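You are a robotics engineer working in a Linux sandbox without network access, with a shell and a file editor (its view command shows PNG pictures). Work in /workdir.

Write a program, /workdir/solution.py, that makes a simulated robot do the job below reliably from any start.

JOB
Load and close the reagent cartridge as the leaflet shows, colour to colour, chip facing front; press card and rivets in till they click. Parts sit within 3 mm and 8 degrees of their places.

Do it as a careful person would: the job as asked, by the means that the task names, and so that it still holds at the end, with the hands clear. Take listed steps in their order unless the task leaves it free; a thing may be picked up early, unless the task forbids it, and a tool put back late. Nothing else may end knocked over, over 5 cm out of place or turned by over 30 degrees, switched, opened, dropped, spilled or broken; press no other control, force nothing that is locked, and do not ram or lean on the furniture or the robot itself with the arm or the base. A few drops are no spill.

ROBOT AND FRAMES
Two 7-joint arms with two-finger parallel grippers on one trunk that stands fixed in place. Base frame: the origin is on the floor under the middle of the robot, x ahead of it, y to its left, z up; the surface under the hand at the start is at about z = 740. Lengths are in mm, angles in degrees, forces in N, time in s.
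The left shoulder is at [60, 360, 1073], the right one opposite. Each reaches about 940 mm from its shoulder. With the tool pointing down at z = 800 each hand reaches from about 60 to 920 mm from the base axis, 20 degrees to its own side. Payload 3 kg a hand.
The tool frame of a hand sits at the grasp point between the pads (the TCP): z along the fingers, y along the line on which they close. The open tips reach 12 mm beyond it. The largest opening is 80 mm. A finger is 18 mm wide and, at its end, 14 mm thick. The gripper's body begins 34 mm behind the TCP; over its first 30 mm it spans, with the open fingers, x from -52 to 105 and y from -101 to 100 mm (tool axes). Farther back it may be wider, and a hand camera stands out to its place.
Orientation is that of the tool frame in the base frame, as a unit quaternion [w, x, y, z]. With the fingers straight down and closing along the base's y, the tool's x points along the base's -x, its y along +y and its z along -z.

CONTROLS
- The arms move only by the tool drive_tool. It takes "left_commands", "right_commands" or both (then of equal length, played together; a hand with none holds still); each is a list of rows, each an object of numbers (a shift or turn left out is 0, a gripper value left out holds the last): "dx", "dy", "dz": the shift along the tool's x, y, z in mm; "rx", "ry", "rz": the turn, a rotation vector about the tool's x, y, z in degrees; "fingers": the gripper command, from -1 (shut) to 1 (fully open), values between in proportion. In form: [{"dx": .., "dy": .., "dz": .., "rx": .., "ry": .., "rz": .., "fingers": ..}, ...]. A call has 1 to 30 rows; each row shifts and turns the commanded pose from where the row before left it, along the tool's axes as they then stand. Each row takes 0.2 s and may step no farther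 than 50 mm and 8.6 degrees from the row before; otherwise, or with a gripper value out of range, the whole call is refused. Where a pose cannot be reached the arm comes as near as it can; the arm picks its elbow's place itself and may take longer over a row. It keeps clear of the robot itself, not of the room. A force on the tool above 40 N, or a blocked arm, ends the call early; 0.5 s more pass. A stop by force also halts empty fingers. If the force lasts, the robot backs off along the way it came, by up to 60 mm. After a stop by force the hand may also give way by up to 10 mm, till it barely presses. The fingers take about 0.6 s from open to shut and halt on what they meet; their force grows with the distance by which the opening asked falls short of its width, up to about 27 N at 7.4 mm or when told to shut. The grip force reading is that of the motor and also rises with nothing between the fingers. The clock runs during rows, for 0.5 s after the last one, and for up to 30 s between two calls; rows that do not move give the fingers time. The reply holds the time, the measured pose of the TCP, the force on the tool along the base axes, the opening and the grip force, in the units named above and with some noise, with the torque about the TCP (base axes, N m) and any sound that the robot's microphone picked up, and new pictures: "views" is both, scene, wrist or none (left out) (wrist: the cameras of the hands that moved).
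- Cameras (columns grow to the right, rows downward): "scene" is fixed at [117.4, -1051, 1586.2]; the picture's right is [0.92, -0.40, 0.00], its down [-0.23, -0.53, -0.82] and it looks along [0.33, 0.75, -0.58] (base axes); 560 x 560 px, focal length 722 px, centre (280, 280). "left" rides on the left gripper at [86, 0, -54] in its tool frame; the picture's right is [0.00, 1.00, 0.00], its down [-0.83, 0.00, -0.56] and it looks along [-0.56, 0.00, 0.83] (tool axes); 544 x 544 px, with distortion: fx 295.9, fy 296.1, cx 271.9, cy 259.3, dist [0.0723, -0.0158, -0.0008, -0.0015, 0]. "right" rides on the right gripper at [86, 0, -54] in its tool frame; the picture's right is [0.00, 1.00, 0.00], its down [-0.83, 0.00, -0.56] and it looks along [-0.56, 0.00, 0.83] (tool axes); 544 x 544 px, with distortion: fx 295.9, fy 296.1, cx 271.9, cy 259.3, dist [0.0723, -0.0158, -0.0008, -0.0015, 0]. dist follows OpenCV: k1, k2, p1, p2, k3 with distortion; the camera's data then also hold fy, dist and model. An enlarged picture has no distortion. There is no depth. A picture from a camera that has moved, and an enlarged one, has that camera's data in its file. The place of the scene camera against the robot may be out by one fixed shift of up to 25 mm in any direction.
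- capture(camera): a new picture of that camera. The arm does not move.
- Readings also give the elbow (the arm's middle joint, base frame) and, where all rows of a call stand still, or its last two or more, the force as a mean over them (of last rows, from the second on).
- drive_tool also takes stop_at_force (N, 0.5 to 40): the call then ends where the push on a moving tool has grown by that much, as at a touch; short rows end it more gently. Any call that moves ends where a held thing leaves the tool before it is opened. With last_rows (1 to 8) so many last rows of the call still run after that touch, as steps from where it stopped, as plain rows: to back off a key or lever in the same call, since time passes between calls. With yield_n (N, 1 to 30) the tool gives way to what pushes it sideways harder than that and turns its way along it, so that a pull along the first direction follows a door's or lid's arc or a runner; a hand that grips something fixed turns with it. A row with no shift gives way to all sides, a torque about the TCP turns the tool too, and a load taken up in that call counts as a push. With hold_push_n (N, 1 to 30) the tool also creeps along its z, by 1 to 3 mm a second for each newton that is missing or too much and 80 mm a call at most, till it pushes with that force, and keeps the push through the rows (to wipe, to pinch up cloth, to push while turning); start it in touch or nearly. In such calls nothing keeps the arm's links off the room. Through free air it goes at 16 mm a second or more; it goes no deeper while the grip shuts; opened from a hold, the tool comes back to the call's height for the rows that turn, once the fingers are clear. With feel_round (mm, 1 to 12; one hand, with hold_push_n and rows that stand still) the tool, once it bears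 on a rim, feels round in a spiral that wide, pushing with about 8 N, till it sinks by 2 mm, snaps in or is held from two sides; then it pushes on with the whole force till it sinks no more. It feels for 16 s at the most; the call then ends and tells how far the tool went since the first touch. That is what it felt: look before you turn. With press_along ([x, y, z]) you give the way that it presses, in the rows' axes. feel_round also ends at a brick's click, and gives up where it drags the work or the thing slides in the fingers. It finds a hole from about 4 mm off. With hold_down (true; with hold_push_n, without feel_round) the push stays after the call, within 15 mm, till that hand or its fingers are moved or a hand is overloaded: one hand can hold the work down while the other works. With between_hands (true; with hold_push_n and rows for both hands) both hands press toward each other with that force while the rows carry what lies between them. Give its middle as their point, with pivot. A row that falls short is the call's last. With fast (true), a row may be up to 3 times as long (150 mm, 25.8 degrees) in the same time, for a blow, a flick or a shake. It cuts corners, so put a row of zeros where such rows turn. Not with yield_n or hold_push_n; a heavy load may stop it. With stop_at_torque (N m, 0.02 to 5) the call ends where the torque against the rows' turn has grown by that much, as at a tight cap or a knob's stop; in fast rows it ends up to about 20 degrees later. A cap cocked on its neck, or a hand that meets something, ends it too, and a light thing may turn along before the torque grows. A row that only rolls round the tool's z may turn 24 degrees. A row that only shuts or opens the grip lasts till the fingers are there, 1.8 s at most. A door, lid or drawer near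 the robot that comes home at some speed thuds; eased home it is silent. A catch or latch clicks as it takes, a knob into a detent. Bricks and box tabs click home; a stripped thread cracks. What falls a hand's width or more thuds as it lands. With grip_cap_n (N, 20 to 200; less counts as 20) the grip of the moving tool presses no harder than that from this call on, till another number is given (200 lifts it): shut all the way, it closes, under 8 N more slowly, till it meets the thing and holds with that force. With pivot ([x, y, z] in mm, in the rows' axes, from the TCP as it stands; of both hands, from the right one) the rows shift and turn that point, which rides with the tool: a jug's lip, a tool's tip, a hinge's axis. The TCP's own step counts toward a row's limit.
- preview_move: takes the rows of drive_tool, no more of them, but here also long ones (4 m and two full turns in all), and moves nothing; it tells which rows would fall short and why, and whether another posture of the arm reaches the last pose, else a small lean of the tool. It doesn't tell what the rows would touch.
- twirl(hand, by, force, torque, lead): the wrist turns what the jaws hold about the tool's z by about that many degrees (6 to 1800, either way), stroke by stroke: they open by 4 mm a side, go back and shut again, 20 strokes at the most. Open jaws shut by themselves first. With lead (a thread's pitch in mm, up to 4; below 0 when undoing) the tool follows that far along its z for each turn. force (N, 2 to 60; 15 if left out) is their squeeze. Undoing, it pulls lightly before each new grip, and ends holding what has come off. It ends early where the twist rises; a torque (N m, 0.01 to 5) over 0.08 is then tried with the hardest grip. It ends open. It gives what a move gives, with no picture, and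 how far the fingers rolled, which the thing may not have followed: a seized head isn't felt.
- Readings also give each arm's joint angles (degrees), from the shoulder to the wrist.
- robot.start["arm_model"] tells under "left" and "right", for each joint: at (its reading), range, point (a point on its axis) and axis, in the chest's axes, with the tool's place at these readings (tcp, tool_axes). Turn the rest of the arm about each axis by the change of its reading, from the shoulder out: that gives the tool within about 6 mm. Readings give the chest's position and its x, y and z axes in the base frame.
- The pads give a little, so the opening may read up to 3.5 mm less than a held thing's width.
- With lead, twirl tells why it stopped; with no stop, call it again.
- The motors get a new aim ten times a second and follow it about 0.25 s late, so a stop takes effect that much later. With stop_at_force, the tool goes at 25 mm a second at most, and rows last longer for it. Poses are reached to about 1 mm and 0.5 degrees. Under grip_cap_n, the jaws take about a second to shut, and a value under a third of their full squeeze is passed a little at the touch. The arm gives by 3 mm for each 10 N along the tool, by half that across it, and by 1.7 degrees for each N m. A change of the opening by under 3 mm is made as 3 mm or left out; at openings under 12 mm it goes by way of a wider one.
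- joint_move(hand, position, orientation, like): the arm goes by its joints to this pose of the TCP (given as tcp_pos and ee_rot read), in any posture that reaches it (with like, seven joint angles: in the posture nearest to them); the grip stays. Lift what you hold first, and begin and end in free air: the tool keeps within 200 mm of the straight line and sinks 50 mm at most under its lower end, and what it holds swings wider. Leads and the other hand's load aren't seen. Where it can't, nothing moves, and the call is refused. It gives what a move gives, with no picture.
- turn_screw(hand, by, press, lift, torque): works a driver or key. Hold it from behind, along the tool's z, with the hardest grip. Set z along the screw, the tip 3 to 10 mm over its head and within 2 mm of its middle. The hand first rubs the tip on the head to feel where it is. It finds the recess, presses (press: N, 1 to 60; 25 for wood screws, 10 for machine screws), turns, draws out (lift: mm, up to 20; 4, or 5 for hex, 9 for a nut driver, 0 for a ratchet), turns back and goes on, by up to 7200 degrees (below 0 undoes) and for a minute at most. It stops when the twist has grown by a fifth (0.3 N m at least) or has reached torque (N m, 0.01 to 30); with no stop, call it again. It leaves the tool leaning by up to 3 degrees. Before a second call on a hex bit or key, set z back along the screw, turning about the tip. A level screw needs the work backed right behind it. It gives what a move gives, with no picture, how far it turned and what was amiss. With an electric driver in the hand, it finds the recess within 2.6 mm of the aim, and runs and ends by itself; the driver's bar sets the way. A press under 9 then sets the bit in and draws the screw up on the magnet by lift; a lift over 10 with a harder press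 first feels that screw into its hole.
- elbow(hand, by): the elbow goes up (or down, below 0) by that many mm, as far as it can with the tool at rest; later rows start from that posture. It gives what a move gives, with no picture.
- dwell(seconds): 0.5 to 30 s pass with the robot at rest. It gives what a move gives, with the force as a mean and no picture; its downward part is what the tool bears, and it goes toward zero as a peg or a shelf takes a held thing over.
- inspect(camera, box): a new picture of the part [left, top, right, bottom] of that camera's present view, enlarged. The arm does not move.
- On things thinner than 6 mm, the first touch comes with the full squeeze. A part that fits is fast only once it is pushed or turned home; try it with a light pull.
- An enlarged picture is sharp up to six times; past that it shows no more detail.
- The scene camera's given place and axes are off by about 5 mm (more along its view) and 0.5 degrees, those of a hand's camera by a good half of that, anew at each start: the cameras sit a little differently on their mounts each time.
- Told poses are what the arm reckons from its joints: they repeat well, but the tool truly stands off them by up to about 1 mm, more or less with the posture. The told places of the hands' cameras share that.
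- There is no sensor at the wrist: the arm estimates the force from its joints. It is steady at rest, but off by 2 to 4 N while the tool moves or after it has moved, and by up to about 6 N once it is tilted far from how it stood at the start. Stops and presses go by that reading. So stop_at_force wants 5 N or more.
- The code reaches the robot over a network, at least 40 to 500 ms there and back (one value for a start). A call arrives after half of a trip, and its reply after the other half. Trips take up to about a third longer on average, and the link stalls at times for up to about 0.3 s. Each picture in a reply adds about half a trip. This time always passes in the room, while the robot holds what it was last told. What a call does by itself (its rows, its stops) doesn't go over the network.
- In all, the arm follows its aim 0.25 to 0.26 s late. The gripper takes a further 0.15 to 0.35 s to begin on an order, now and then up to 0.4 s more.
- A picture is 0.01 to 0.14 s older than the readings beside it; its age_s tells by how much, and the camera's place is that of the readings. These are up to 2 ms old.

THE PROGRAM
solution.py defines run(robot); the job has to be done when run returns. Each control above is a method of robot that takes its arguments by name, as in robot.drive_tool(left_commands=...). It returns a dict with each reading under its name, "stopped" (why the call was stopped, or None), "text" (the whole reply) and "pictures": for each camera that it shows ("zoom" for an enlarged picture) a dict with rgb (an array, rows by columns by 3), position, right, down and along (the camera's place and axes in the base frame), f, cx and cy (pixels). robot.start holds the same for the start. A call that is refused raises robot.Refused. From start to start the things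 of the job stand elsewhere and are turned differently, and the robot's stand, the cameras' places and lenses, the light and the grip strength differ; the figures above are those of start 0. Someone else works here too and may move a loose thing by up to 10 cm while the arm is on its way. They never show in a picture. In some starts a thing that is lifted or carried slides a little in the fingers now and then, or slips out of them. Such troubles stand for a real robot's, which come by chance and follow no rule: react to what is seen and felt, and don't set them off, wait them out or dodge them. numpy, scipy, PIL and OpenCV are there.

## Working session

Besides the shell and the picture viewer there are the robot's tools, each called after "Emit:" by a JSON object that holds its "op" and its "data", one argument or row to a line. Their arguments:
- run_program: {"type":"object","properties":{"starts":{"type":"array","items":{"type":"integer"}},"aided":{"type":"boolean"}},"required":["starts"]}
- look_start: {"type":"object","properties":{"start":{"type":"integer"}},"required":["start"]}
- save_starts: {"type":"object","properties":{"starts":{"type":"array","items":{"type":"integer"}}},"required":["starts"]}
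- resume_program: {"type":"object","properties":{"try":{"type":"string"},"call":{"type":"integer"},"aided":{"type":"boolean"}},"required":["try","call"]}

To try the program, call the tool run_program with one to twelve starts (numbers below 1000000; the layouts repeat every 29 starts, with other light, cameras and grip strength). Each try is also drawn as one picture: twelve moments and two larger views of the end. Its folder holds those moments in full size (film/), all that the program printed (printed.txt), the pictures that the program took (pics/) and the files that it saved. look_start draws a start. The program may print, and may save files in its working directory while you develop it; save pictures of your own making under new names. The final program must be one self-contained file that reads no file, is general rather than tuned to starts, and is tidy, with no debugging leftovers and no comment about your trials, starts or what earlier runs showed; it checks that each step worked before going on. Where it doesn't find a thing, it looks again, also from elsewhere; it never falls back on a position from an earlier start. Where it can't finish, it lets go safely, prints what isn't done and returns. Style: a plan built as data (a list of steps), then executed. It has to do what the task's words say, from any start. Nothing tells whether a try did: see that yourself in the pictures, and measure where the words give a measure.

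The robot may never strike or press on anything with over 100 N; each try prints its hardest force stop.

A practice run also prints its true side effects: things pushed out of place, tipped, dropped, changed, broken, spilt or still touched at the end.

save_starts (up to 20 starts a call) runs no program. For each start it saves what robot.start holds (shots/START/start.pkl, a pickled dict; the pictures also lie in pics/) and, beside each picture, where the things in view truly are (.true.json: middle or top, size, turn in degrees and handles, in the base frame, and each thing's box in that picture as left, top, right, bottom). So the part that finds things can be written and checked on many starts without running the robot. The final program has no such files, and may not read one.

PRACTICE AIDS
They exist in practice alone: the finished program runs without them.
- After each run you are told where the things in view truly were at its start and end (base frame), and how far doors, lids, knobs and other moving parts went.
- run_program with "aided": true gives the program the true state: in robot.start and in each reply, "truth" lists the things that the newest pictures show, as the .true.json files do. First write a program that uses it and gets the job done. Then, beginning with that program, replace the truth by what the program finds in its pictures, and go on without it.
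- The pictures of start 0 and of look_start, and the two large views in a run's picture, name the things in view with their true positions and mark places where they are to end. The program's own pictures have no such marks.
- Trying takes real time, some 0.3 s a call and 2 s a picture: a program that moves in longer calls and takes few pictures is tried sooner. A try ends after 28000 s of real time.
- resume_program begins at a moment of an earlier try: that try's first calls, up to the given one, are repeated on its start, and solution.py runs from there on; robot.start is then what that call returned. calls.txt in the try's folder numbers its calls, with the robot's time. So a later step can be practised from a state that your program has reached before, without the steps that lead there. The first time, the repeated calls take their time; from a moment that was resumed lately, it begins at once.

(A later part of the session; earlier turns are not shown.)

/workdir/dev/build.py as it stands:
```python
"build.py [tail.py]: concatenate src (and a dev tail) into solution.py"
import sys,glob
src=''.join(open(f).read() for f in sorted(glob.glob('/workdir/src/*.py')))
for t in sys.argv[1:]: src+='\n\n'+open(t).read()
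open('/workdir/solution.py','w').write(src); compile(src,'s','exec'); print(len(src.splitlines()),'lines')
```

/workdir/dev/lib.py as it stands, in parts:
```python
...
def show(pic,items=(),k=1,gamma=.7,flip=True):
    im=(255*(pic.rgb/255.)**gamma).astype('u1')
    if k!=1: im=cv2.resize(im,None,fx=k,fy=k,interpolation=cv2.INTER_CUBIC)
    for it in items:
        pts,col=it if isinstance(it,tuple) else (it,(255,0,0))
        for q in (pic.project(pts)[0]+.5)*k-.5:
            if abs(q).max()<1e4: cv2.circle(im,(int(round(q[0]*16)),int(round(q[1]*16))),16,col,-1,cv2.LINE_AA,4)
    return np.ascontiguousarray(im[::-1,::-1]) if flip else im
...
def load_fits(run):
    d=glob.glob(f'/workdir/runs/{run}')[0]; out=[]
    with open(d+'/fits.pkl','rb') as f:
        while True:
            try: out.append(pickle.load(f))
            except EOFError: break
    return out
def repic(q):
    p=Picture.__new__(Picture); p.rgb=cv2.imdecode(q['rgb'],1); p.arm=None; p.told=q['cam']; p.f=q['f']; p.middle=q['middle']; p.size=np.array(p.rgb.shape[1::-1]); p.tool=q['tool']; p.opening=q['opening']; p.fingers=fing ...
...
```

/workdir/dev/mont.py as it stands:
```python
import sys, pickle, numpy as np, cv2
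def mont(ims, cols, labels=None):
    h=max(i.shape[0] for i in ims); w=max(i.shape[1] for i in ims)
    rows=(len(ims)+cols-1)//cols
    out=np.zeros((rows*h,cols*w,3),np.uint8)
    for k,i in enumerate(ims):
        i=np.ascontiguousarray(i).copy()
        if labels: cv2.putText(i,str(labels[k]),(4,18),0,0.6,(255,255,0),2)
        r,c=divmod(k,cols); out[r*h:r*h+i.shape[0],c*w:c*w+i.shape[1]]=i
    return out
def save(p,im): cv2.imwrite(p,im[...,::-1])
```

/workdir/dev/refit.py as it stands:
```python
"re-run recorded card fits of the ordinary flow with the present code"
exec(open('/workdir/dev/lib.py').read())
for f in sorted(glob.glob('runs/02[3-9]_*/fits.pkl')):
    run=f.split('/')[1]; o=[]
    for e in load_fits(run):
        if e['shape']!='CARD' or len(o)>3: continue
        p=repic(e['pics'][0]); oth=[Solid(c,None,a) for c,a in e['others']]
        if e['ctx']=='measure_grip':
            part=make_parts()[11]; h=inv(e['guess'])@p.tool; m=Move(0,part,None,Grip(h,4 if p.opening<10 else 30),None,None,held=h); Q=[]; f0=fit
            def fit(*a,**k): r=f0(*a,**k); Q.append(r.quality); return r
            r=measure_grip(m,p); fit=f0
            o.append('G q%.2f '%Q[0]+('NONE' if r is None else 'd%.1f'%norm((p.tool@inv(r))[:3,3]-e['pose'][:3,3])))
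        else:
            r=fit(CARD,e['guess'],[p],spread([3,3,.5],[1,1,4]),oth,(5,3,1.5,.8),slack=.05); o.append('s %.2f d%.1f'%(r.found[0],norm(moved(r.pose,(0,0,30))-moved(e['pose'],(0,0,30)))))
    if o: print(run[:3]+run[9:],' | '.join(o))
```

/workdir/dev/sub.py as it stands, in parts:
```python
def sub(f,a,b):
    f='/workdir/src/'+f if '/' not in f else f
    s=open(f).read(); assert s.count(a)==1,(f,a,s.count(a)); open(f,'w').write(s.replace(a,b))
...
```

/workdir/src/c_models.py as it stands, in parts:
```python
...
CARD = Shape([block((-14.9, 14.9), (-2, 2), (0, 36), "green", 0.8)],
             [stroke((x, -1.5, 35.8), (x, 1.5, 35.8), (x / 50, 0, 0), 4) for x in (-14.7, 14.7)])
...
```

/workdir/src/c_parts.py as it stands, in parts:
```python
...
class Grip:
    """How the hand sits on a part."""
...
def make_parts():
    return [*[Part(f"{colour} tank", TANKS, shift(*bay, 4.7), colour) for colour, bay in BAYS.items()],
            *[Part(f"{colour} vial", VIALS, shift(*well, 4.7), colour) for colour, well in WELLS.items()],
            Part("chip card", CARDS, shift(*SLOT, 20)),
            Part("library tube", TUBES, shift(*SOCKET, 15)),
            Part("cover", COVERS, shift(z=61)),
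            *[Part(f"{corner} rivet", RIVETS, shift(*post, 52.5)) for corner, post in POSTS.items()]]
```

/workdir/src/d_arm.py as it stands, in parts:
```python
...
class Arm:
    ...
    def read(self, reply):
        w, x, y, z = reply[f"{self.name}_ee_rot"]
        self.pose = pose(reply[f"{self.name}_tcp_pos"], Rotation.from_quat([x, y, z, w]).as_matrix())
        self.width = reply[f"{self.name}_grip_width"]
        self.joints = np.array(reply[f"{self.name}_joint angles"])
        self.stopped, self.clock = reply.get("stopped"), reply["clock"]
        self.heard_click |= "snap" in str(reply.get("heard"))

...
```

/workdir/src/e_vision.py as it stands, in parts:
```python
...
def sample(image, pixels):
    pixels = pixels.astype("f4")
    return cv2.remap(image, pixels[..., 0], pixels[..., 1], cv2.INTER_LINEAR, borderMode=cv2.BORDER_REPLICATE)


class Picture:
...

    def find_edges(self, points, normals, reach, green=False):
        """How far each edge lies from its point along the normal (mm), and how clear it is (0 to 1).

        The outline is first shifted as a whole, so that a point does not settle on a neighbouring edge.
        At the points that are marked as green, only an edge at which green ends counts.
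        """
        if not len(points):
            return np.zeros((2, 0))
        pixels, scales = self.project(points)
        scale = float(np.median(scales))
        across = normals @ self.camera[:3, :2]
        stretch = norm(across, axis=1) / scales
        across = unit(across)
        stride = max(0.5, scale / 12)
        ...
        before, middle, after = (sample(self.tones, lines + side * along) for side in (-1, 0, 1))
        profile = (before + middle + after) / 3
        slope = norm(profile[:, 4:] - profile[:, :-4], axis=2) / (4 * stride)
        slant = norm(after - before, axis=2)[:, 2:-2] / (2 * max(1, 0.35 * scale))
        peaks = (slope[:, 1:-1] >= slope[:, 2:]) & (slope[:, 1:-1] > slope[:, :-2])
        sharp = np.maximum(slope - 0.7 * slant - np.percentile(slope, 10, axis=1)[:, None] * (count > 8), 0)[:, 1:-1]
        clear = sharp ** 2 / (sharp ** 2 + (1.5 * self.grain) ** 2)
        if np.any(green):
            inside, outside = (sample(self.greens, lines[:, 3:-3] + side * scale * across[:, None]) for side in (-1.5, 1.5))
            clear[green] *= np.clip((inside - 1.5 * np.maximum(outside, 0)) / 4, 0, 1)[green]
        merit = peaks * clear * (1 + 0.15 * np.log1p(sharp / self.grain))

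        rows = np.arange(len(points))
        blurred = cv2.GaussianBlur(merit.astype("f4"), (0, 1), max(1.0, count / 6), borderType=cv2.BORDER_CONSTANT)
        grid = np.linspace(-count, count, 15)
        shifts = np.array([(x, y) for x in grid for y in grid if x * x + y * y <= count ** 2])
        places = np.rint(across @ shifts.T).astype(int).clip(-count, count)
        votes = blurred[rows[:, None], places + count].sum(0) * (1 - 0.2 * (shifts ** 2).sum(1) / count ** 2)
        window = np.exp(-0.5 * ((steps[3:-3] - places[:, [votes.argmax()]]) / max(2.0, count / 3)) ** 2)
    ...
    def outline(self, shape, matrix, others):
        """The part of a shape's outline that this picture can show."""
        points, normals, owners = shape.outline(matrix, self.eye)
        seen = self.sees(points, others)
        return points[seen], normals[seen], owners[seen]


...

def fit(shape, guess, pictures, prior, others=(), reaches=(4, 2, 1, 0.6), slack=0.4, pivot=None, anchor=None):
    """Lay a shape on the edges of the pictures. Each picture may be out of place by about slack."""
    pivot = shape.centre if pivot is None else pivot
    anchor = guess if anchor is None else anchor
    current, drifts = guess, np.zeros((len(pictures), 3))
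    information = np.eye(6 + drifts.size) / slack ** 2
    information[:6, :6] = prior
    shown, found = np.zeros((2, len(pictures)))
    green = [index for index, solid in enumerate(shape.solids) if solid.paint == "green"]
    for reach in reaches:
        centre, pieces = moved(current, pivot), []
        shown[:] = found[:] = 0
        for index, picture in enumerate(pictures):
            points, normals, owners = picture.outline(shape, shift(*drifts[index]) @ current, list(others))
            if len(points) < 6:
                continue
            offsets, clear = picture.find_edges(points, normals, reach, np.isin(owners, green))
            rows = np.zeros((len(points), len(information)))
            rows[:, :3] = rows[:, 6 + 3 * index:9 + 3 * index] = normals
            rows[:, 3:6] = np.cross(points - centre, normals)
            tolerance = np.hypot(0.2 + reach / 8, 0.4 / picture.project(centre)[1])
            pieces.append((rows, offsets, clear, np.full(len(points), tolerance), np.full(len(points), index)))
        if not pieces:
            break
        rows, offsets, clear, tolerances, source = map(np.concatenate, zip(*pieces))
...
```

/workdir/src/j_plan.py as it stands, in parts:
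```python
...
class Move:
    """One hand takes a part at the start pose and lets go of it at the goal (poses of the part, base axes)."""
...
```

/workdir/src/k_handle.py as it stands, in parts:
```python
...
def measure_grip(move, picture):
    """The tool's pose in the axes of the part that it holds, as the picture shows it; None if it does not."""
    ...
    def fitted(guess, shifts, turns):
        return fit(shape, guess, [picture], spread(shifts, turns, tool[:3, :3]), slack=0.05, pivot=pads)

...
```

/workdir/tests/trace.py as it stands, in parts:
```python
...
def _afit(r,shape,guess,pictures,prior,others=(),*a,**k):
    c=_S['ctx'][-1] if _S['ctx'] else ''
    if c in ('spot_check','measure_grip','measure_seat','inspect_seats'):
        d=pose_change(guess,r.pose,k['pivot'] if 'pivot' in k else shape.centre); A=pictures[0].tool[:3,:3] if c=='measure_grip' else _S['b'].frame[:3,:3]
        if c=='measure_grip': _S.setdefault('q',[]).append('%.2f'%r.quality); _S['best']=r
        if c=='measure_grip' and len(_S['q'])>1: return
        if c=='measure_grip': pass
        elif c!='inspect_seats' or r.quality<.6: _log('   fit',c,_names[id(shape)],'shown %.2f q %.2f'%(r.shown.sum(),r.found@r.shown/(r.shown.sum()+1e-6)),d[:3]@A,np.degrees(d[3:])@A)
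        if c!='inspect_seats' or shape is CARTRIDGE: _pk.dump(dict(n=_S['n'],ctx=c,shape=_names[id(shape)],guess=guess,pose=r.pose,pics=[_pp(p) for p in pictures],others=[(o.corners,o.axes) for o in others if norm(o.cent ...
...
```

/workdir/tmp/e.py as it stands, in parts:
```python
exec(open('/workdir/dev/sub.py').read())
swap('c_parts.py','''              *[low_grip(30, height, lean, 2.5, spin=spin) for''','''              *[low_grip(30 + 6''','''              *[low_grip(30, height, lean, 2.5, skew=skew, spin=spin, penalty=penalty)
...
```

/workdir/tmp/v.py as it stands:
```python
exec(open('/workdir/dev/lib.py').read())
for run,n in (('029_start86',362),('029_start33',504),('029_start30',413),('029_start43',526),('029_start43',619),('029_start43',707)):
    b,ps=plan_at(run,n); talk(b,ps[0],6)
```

View /workdir/tmp/a.png

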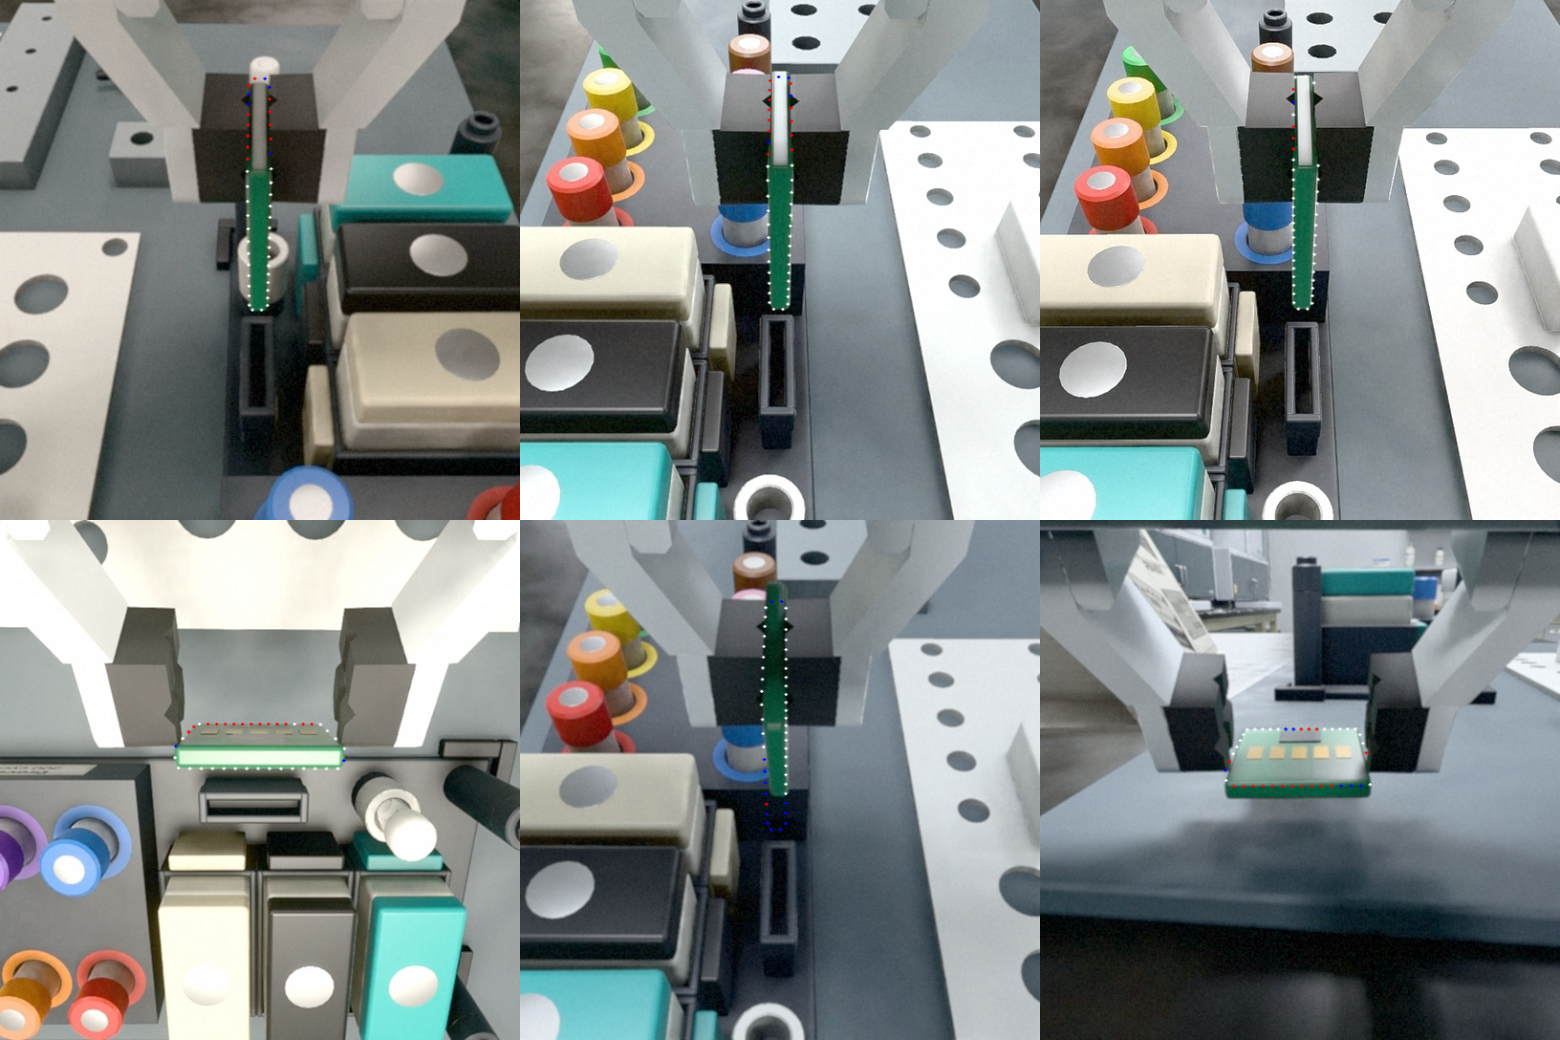

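```bash
cd /workdir && export OMP_NUM_THREADS=1 OPENBLAS_NUM_THREADS=1 && python3 - <<'E'
exec(open('/workdir/dev/sub.py').read())
sub('e_vision.py','''    def find_edges(self, points, normals, reach, green=False):''','''    def find_edges(self, points, normals, reach, green=False, glare=False):''')
sub('e_vision.py','''        At the points that are marked as green, only an edge at which green ends counts.
''','''        At the points that are marked as green, only an edge at which green ends counts, unless glare hides the green.
''')
sub('e_vision.py','''            inside, outside = (sample(self.greens, lines[:, 3:-3] + side * scale * across[:, None]) for side in (-1.5, 1.5))
            clear[green] *= np.clip((inside - 1.5 * np.maximum(outside, 0)) / 4, 0, 1)[green]
''','''            inside, outside = (np.maximum(sample(self.greens, lines[:, 3:-3] + side * scale * across[:, None]), least)
                               for side, least in ((-1.5, 8 * glare), (1.5, 0)))
            clear[green] *= np.clip((inside - 1.5 * outside) / 4, 0, 1)[green]
''')
sub('e_vision.py','''def fit(shape, guess, pictures, prior, others=(), reaches=(4, 2, 1, 0.6), slack=0.4, pivot=None, anchor=None):''','''def fit(shape, guess, pictures, prior, others=(), reaches=(4, 2, 1, 0.6), slack=0.4, pivot=None, anchor=None,
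        glare=False):''')
sub('e_vision.py','np.isin(owners, green))','np.isin(owners, green), glare)')
sub('k_handle.py','slack=0.05, pivot=pads)','slack=0.05, pivot=pads, glare=True)')
E
python3 dev/refit.py
```

```text
0231 s 0.94 d0.1 | G q0.79 d0.0 | s 0.92 d0.0
02311 s 0.94 d0.0 | G q0.74 d0.0 | s 0.92 d0.0
02314 s 0.94 d0.0 | G q0.66 d0.1 | s 0.94 d1.2
02318 s 0.87 d0.0 | s 0.22 d0.8 | s 0.11 d5.2 | s 0.21 d1.0
02320 s 0.93 d0.1 | G q0.68 d0.0 | s 0.95 d0.4 | s 0.90 d0.3
0234 s 0.93 d0.1 | G q0.74 d0.0 | s 0.91 d0.1
0235 s 0.95 d0.0 | G q0.73 d0.0 | s 0.92 d0.1
0238 s 0.90 d0.0 | G q0.67 d0.0 | s 0.90 d0.1
02512 s 0.95 d0.0 | s 0.93 d0.3 | s 0.94 d0.1 | G q0.64 d0.0
02513 s 0.96 d0.0 | s 0.97 d0.0 | G q0.74 d0.1 | s 0.93 d0.1
02517 s 0.96 d0.0 | G q0.73 d0.0 | s 0.92 d0.0
02521 s 0.91 d0.1 | s 0.93 d0.1 | G q0.78 d0.1 | s 0.89 d0.8
02522 s 0.95 d0.0 | s 0.77 d0.2 | s 0.91 d0.0 | s 0.95 d0.5
02526 s 0.96 d0.0 | s 0.96 d3.0 | G q0.81 d3.9 | s 0.96 d0.1
0253 s 0.95 d0.0 | s 0.66 d1.6 | G q0.76 d0.4 | s 0.76 d0.5
0256 s 0.91 d0.1 | s 0.45 d2.4 | s 0.86 d0.4 | s 0.73 d1.5
02627 s 0.94 d0.0 | G q0.70 d0.0 | s 0.92 d0.1
02715 s 0.95 d0.0 | G q0.74 d0.0 | s 0.94 d0.1
02724 s 0.95 d0.0 | G q0.75 d0.0 | s 0.92 d0.5
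02734 s 0.91 d0.5 | G q0.72 d0.0 | s 0.90 d0.0
02745 s 0.89 d0.1 | G q0.65 d0.0 | s 0.87 d0.0
02757 s 0.94 d0.0 | G q0.69 d0.0 | s 0.95 d0.0
02765 s 0.96 d0.0 | G q0.76 d0.0 | s 0.94 d0.1
02819 s 0.94 d0.1 | s 0.44 d0.6 | G q0.50 d12.7 | G q0.72 d0.1
02825 s 0.94 d0.1 | s 0.92 d0.0 | G q0.70 d0.0 | s 0.91 d0.7
02837 s 0.93 d0.1 | s 0.94 d0.1
02838 s 0.94 d0.0 | s 0.89 d0.0 | G q0.65 d0.0 | s 0.89 d0.0
02839 s 0.93 d0.0 | s 0.85 d0.2 | G q0.77 d0.1 | s 0.88 d0.7
02852 s 0.91 d0.0 | G q0.71 d0.0 | s 0.92 d0.1
02919 s 0.91 d0.3 | s 0.89 d0.7 | G q0.55 d2.6 | s 0.96 d0.0
02930 s 0.96 d0.0 | s 0.90 d0.1 | s 0.91 d0.1 | s 0.65 d0.6
02933 s 0.93 d0.1 | s 0.86 d0.4 | s 0.71 d2.8 | s 0.94 d0.5
02937 s 0.94 d0.1 | s 0.97 d0.0 | G q0.76 d0.1 | s 0.96 d0.3
02943 s 0.94 d0.0 | s 0.95 d0.1 | G q0.59 d5.2 | G q0.82 d0.1
02986 s 0.95 d0.1
```

```bash
cd /workdir && export OMP_NUM_THREADS=1 OPENBLAS_NUM_THREADS=1 && cat > tmp/cq.py <<'E'
exec(open('/workdir/dev/lib.py').read())
ims=[]
for run in ['025_start26','029_start43','025_start21','025_start12','028_start19','029_start19']:
    for e in load_fits(run):
        if e['shape']=='CARD' and e['ctx']=='measure_grip':
            p=repic(e['pics'][0])
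            part=make_parts()[11]; h=inv(e['guess'])@p.tool; m=Move(0,part,None,Grip(h,4 if p.opening<10 else 30),None,None,held=h)
            r=measure_grip(m,p); T=p.tool@inv(r)
            pts,n,o=p.outline(CARD,T,[])
            off,cl=p.find_edges(pts,n,.6,np.ones(len(pts),bool),True); off0,cl0=p.find_edges(pts,n,.6)
            im=show(p,[(pts[cl>.5],(255,255,255)),(pts[(cl<=.5)&(cl0>.5)],(255,0,0)),(pts[(cl<=.5)&(cl0<=.5)],(0,0,255))])
            ims.append(cv2.resize(im,(520,520))); break
cv2.imwrite('tmp/a.png',np.vstack([np.hstack(ims[:3]),np.hstack(ims[3:6])])[...,::-1])
E
python3 tmp/cq.py; python3 dev/build.py tests/trace.py tests/drops.py; cp -r src tmp/src_030
```

```text
2303 lines
```

View /workdir/tmp/a.png

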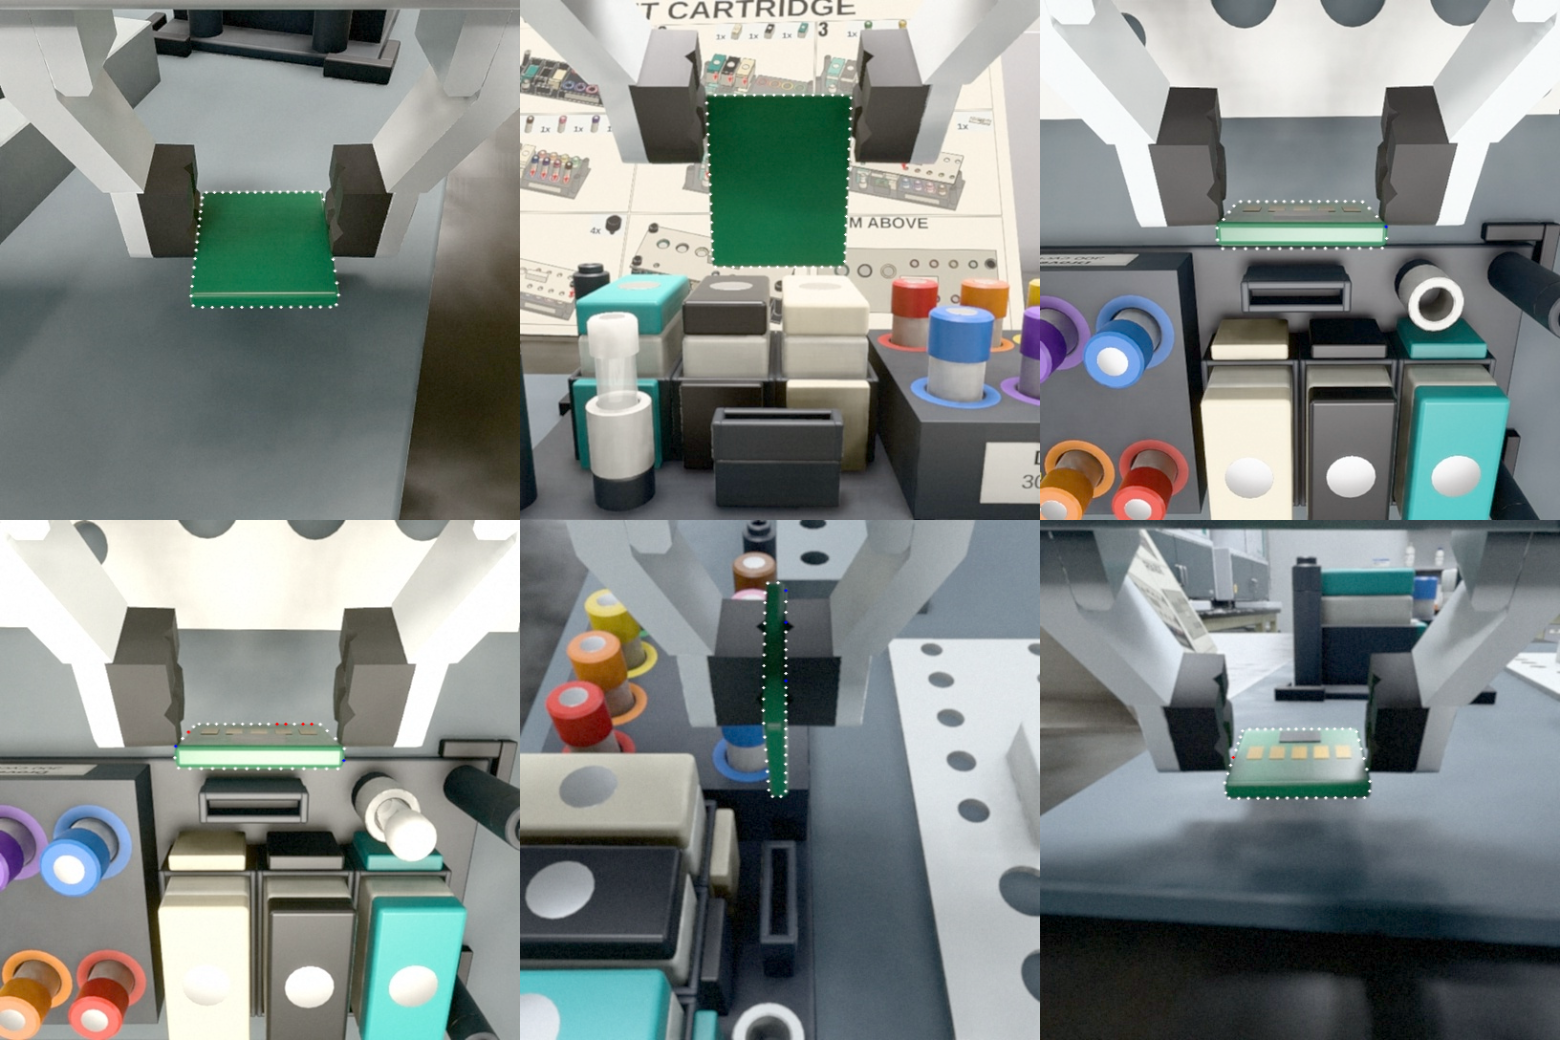

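Emit:
{"op": "run_program", "data": {
  "starts": [66,31,41,48,61,40],
  "aided": true
}}

```text
start 66: the program ran to its end; ended at 1286 s after 652 calls; force stops 0; side effects: none; picture: runs/030_start66/film.png
truly, at the start (base frame, mm): red reagent vial middle [513.0, -737.0, 775.0], turned 57.0 degrees; orange reagent vial middle [629.0, -622.0, 775.0], turned -125.0 degrees; yellow reagent vial middle [695.0, -668.0, 775.0], turned 40.0 degrees; green reagent vial middle [531.0, -860.0, 767.0], turned -55.0 degrees; blue reagent vial middle [627.0, -673.0, 775.0], turned -62.0 degrees; purple reagent vial middle [648.0, -721.0, 775.0], turned -33.0 degrees; pink reagent vial middle [584.0, -813.0, 767.0], turned 78.0 degrees; brown reagent vial middle [587.0, -684.0, 777.0], turned -92.0 degrees; teal buffer tank middle [598.0, -73.0, 767.0], turned 100.0 degrees; black buffer tank middle [765.0, -177.0, 772.0], turned 72.0 degrees; cream buffer tank middle [709.0, -67.0, 767.0], turned 19.0 degrees; white pooled library tube middle [596.0, -310.0, 770.0], turned -13.0 degrees; cartridge cover middle [508.0, -456.0, 760.0], turned -92.0 degrees; green chip card middle [566.0, -193.0, 766.0], turned -92.0 degrees; push rivet middle [672.0, -156.0, 756.0], turned 24.0 degrees; push rivet middle [516.0, -100.0, 748.0], turned -120.0 degrees
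truly, at the end (base frame, mm): red reagent vial middle [678.0, -476.0, 780.0], turned -36.0 degrees; orange reagent vial middle [677.0, -504.0, 780.0], turned -42.0 degrees; yellow reagent vial middle [675.0, -532.0, 780.0], turned 45.0 degrees; green reagent vial middle [674.0, -560.0, 780.0], turned -117.0 degrees; blue reagent vial middle [624.0, -473.0, 780.0], turned -26.0 degrees; purple reagent vial middle [623.0, -502.0, 780.0], turned -47.0 degrees; pink reagent vial middle [622.0, -529.0, 780.0], turned -3.0 degrees; brown reagent vial middle [621.0, -558.0, 780.0], turned 149.0 degrees; teal buffer tank middle [670.0, -369.0, 780.0], turned 88.0 degrees; black buffer tank middle [668.0, -403.0, 780.0], turned 88.0 degrees; cream buffer tank middle [666.0, -437.0, 780.0], turned 88.0 degrees; white pooled library tube middle [619.0, -373.0, 785.0], turned -165.0 degrees; cartridge cover middle [651.0, -463.0, 821.0], turned -92.0 degrees; green chip card middle [615.0, -419.0, 786.0], turned -92.0 degrees; push rivet middle [616.0, -340.0, 813.0], turned 68.0 degrees; push rivet middle [618.0, -583.0, 813.0], turned -76.0 degrees

start 31: the program ran to its end; ended at 1692 s after 720 calls; force stops 0; side effects: none; picture: runs/030_start31/film.png
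truly, at the start (base frame, mm): red reagent vial middle [506.0, -491.0, 767.0], turned 13.0 degrees; orange reagent vial middle [664.0, -347.0, 775.0], turned 99.0 degrees; yellow reagent vial middle [712.0, -299.0, 775.0], turned 148.0 degrees; green reagent vial middle [577.0, -496.0, 748.0], turned -9.0 degrees; blue reagent vial middle [580.0, -310.0, 777.0], turned -91.0 degrees; purple reagent vial middle [670.0, -425.0, 775.0], turned -123.0 degrees; pink reagent vial middle [609.0, -527.0, 748.0], turned 45.0 degrees; brown reagent vial middle [725.0, -351.0, 775.0], turned -102.0 degrees; teal buffer tank middle [532.0, 311.0, 767.0], turned -165.0 degrees; black buffer tank middle [758.0, 66.0, 775.0], turned 170.0 degrees; cream buffer tank middle [686.0, 125.0, 775.0], turned 175.0 degrees; white pooled library tube middle [566.0, 50.0, 770.0], turned -20.0 degrees; cartridge cover middle [538.0, -127.0, 760.0], turned -91.0 degrees; green chip card middle [591.0, 137.0, 766.0], turned -91.0 degrees; push rivet middle [731.0, 244.0, 749.0], turned -12.0 degrees; push rivet middle [559.0, 119.0, 756.0], turned 19.0 degrees
truly, at the end (base frame, mm): red reagent vial middle [707.0, -142.0, 780.0], turned -20.0 degrees; orange reagent vial middle [706.0, -169.0, 780.0], turned -163.0 degrees; yellow reagent vial middle [706.0, -197.0, 780.0], turned 172.0 degrees; green reagent vial middle [705.0, -225.0, 780.0], turned -155.0 degrees; blue reagent vial middle [653.0, -140.0, 780.0], turned -42.0 degrees; purple reagent vial middle [652.0, -169.0, 780.0], turned -69.0 degrees; pink reagent vial middle [652.0, -196.0, 780.0], turned 16.0 degrees; brown reagent vial middle [651.0, -225.0, 780.0], turned 26.0 degrees; teal buffer tank middle [696.0,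 -36.0, 780.0], turned -91.0 degrees; black buffer tank middle [695.0, -69.0, 780.0], turned 88.0 degrees; cream buffer tank middle [695.0, -103.0, 780.0], turned -91.0 degrees; white pooled library tube middle [646.0, -40.0, 785.0], turned 56.0 degrees; cartridge cover middle [680.0, -129.0, 821.0], turned -91.0 degrees; green chip card middle [643.0, -86.0, 786.0], turned -90.0 degrees; push rivet middle [706.0, -250.0, 813.0], turned 23.0 degrees; push rivet middle [650.0, -249.0, 813.0], turned -35.0 degrees

start 41: the program ran to its end; ended at 3419 s after 1185 calls; force stops 0; side effects: reagents rivet3 on the floor; picture: runs/030_start41/film.png
truly, at the start (base frame, mm): red reagent vial middle [600.0, -306.0, 767.0], turned -74.0 degrees; orange reagent vial middle [617.0, -173.0, 777.0], turned -83.0 degrees; yellow reagent vial middle [630.0, -97.0, 775.0], turned -86.0 degrees; green reagent vial middle [710.0, -328.0, 767.0], turned -123.0 degrees; blue reagent vial middle [747.0, -129.0, 775.0], turned 87.0 degrees; purple reagent vial middle [704.0, -191.0, 775.0], turned -162.0 degrees; pink reagent vial middle [737.0, -258.0, 775.0], turned 37.0 degrees; brown reagent vial middle [730.0, -91.0, 775.0], turned 108.0 degrees; teal buffer tank middle [439.0, 391.0, 772.0], turned -167.0 degrees; black buffer tank middle [725.0, 246.0, 775.0], turned -55.0 degrees; cream buffer tank middle [598.0, 429.0, 767.0], turned 98.0 degrees; white pooled library tube middle [571.0, 228.0, 772.0], turned -83.0 degrees; cartridge cover middle [545.0, 44.0, 760.0], turned -83.0 degrees; green chip card middle [562.0, 313.0, 766.0], turned -83.0 degrees; push rivet middle [620.0, 325.0, 757.0], turned 52.0 degrees; push rivet middle [690.0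, 505.0, 749.0], turned -65.0 degrees
truly, at the end (base frame, mm): red reagent vial middle [715.0, 52.0, 780.0], turned 39.0 degrees; orange reagent vial middle [719.0, 23.0, 780.0], turned 95.0 degrees; yellow reagent vial middle [722.0, -5.0, 780.0], turned -134.0 degrees; green reagent vial middle [725.0, -33.0, 780.0], turned 44.0 degrees; blue reagent vial middle [662.0, 45.0, 780.0], turned -157.0 degrees; purple reagent vial middle [665.0, 17.0, 780.0], turned -13.0 degrees; pink reagent vial middle [668.0, -11.0, 780.0], turned 51.0 degrees; brown reagent vial middle [672.0, -39.0, 780.0], turned 115.0 degrees; teal buffer tank middle [690.0, 155.0, 780.0], turned 97.0 degrees; black buffer tank middle [694.0, 121.0, 780.0], turned -83.0 degrees; cream buffer tank middle [698.0, 87.0, 780.0], turned 97.0 degrees; white pooled library tube middle [641.0, 143.0, 785.0], turned -98.0 degrees; cartridge cover middle [687.0, 60.0, 821.0], turned -83.0 degrees; green chip card middle [644.0, 97.0, 786.0], turned -83.0 degrees; push rivet middle [633.0, 175.0, 813.0], turned 46.0 degrees; push rivet middle [690.0, 505.0, 749.0], turned -65.0 degrees
FAILED the back left rivet is nowhere to be seen

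start 48: the program ran to its end; ended at 2305 s after 872 calls; force stops 0; side effects: none; picture: runs/030_start48/film.png
truly, at the start (base frame, mm): red reagent vial middle [635.0, -333.0, 775.0], turned -30.0 degrees; orange reagent vial middle [543.0, -291.0, 777.0], turned -97.0 degrees; yellow reagent vial middle [681.0, -269.0, 775.0], turned 58.0 degrees; green reagent vial middle [573.0, -440.0, 767.0], turned -26.0 degrees; blue reagent vial middle [701.0, -309.0, 775.0], turned -20.0 degrees; purple reagent vial middle [452.0, -433.0, 767.0], turned -165.0 degrees; pink reagent vial middle [608.0, -385.0, 775.0], turned 123.0 degrees; brown reagent vial middle [638.0, -236.0, 775.0], turned -20.0 degrees; teal buffer tank middle [557.0, 333.0, 767.0], turned 129.0 degrees; black buffer tank middle [768.0, 123.0, 775.0], turned 173.0 degrees; cream buffer tank middle [731.0, 280.0, 772.0], turned -147.0 degrees; white pooled library tube middle [615.0, 109.0, 770.0], turned 1.0 degrees; cartridge cover middle [524.0, -63.0, 760.0], turned -97.0 degrees; green chip card middle [602.0, 194.0, 766.0], turned -97.0 degrees; push rivet middle [605.0, 326.0, 749.0], turned -85.0 degrees; push rivet middle [668.0, 294.0, 748.0], turned 147.0 degrees
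truly, at the end (base frame, mm): red reagent vial middle [691.0, -94.0, 780.0], turned -23.0 degrees; orange reagent vial middle [687.0, -122.0, 780.0], turned -21.0 degrees; yellow reagent vial middle [684.0, -150.0, 780.0], turned 100.0 degrees; green reagent vial middle [681.0, -178.0, 780.0], turned -3.0 degrees; blue reagent vial middle [638.0, -88.0, 780.0], turned -23.0 degrees; purple reagent vial middle [634.0, -116.0, 780.0], turned -137.0 degrees; pink reagent vial middle [631.0, -143.0, 780.0], turned 134.0 degrees; brown reagent vial middle [627.0, -172.0, 780.0], turned 90.0 degrees; teal buffer tank middle [690.0, 12.0, 780.0], turned 83.0 degrees; black buffer tank middle [686.0, -22.0, 780.0], turned 83.0 degrees; cream buffer tank middle [682.0, -55.0, 780.0], turned -97.0 degrees; white pooled library tube middle [641.0, 12.0, 785.0], turned 13.0 degrees; cartridge cover middle [666.0, -79.0, 821.0], turned -97.0 degrees; green chip card middle [633.0, -33.0, 786.0], turned -97.0 degrees; push rivet middle [623.0, -196.0, 813.0], turned 114.0 degrees; push rivet middle [679.0, -203.0, 813.0], turned -61.0 degrees

start 61: the program ran to its end; ended at 2231 s after 986 calls; force stops 0; side effects: none; picture: runs/030_start61/film.png
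truly, at the start (base frame, mm): red reagent vial middle [737.0, -391.0, 767.0], turned -131.0 degrees; orange reagent vial middle [607.0, -258.0, 777.0], turned -89.0 degrees; yellow reagent vial middle [702.0, -203.0, 775.0], turned 160.0 degrees; green reagent vial middle [759.0, -272.0, 775.0], turned -179.0 degrees; blue reagent vial middle [606.0, -216.0, 777.0], turned -89.0 degrees; purple reagent vial middle [691.0, -422.0, 767.0], turned -32.0 degrees; pink reagent vial middle [664.0, -371.0, 775.0], turned -76.0 degrees; brown reagent vial middle [649.0, -215.0, 777.0], turned -72.0 degrees; teal buffer tank middle [620.0, 304.0, 775.0], turned -80.0 degrees; black buffer tank middle [740.0, 159.0, 775.0], turned -64.0 degrees; cream buffer tank middle [765.0, 235.0, 775.0], turned -3.0 degrees; white pooled library tube middle [642.0, 155.0, 770.0], turned 47.0 degrees; cartridge cover middle [557.0, -35.0, 760.0], turned -89.0 degrees; green chip card middle [599.0, 231.0, 766.0], turned -89.0 degrees; push rivet middle [676.0, 209.0, 756.0], turned -138.0 degrees; push rivet middle [676.0, 249.0, 756.0], turned 75.0 degrees
truly, at the end (base frame, mm): red reagent vial middle [727.0, -44.0, 780.0], turned -26.0 degrees; orange reagent vial middle [728.0, -72.0, 780.0], turned 129.0 degrees; yellow reagent vial middle [728.0, -100.0, 780.0], turned 0.0 degrees; green reagent vial middle [729.0, -128.0, 780.0], turned -103.0 degrees; blue reagent vial middle [673.0, -46.0, 780.0], turned 74.0 degrees; purple reagent vial middle [674.0, -73.0, 780.0], turned 82.0 degrees; pink reagent vial middle [674.0, -101.0, 780.0], turned 52.0 degrees; brown reagent vial middle [674.0, -130.0, 780.0], turned 168.0 degrees; teal buffer tank middle [712.0, 61.0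, 780.0], turned -89.0 degrees; black buffer tank middle [713.0, 27.0, 780.0], turned -89.0 degrees; cream buffer tank middle [715.0, -7.0, 780.0], turned -89.0 degrees; white pooled library tube middle [663.0, 54.0, 785.0], turned 95.0 degrees; cartridge cover middle [700.0, -33.0, 821.0], turned -89.0 degrees; green chip card middle [629.0, 14.0, 750.0], turned -89.0 degrees; push rivet middle [738.0, 89.0, 813.0], turned 91.0 degrees; push rivet middle [658.0, 88.0, 813.0], turned 28.0 degrees
FAILED the chip card is not in its seat

start 40: the program ran to its end; ended at 1531 s after 628 calls; force stops 0; side effects: none; picture: runs/030_start40/film.png
truly, at the start (base frame, mm): red reagent vial middle [578.0, -215.0, 767.0], turned 2.0 degrees; orange reagent vial middle [686.0, -45.0, 775.0], turned -37.0 degrees; yellow reagent vial middle [633.0, -11.0, 777.0], turned -92.0 degrees; green reagent vial middle [671.0, -81.0, 775.0], turned 107.0 degrees; blue reagent vial middle [771.0, 34.0, 775.0], turned 123.0 degrees; purple reagent vial middle [680.0, -190.0, 767.0], turned -178.0 degrees; pink reagent vial middle [657.0, -224.0, 767.0], turned 51.0 degrees; brown reagent vial middle [725.0, -15.0, 775.0], turned 132.0 degrees; teal buffer tank middle [770.0, 408.0, 775.0], turned -72.0 degrees; black buffer tank middle [838.0, 491.0, 767.0], turned -129.0 degrees; cream buffer tank middle [626.0, 589.0, 767.0], turned -160.0 degrees; white pooled library tube middle [606.0, 352.0, 772.0], turned -92.0 degrees; cartridge cover middle [552.0, 174.0, 760.0], turned -92.0 degrees; green chip card middle [609.0, 437.0, 766.0], turned -92.0 degrees; push rivet middle [531.0, 553.0, 749.0], turned 3.0 degrees; push rivet middle [571.0,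 427.0, 756.0], turned 84.0 degrees
truly, at the end (base frame, mm): red reagent vial middle [722.0, 155.0, 780.0], turned 25.0 degrees; orange reagent vial middle [721.0, 128.0, 780.0], turned 51.0 degrees; yellow reagent vial middle [720.0, 100.0, 780.0], turned -25.0 degrees; green reagent vial middle [719.0, 71.0, 780.0], turned 165.0 degrees; blue reagent vial middle [668.0, 157.0, 780.0], turned -138.0 degrees; purple reagent vial middle [667.0, 130.0, 780.0], turned -18.0 degrees; pink reagent vial middle [666.0, 101.0, 780.0], turned 86.0 degrees; brown reagent vial middle [664.0, 73.0, 780.0], turned 55.0 degrees; teal buffer tank middle [712.0, 262.0, 780.0], turned -92.0 degrees; black buffer tank middle [711.0, 227.0, 780.0], turned -92.0 degrees; cream buffer tank middle [710.0, 193.0, 780.0], turned 88.0 degrees; white pooled library tube middle [662.0, 257.0, 785.0], turned -48.0 degrees; cartridge cover middle [695.0, 169.0, 821.0], turned -92.0 degrees; green chip card middle [658.0, 212.0, 786.0], turned -92.0 degrees; push rivet middle [739.0, 288.0, 813.0], turned 135.0 degrees; push rivet middle [659.0, 291.0, 813.0], turned -96.0 degrees
```

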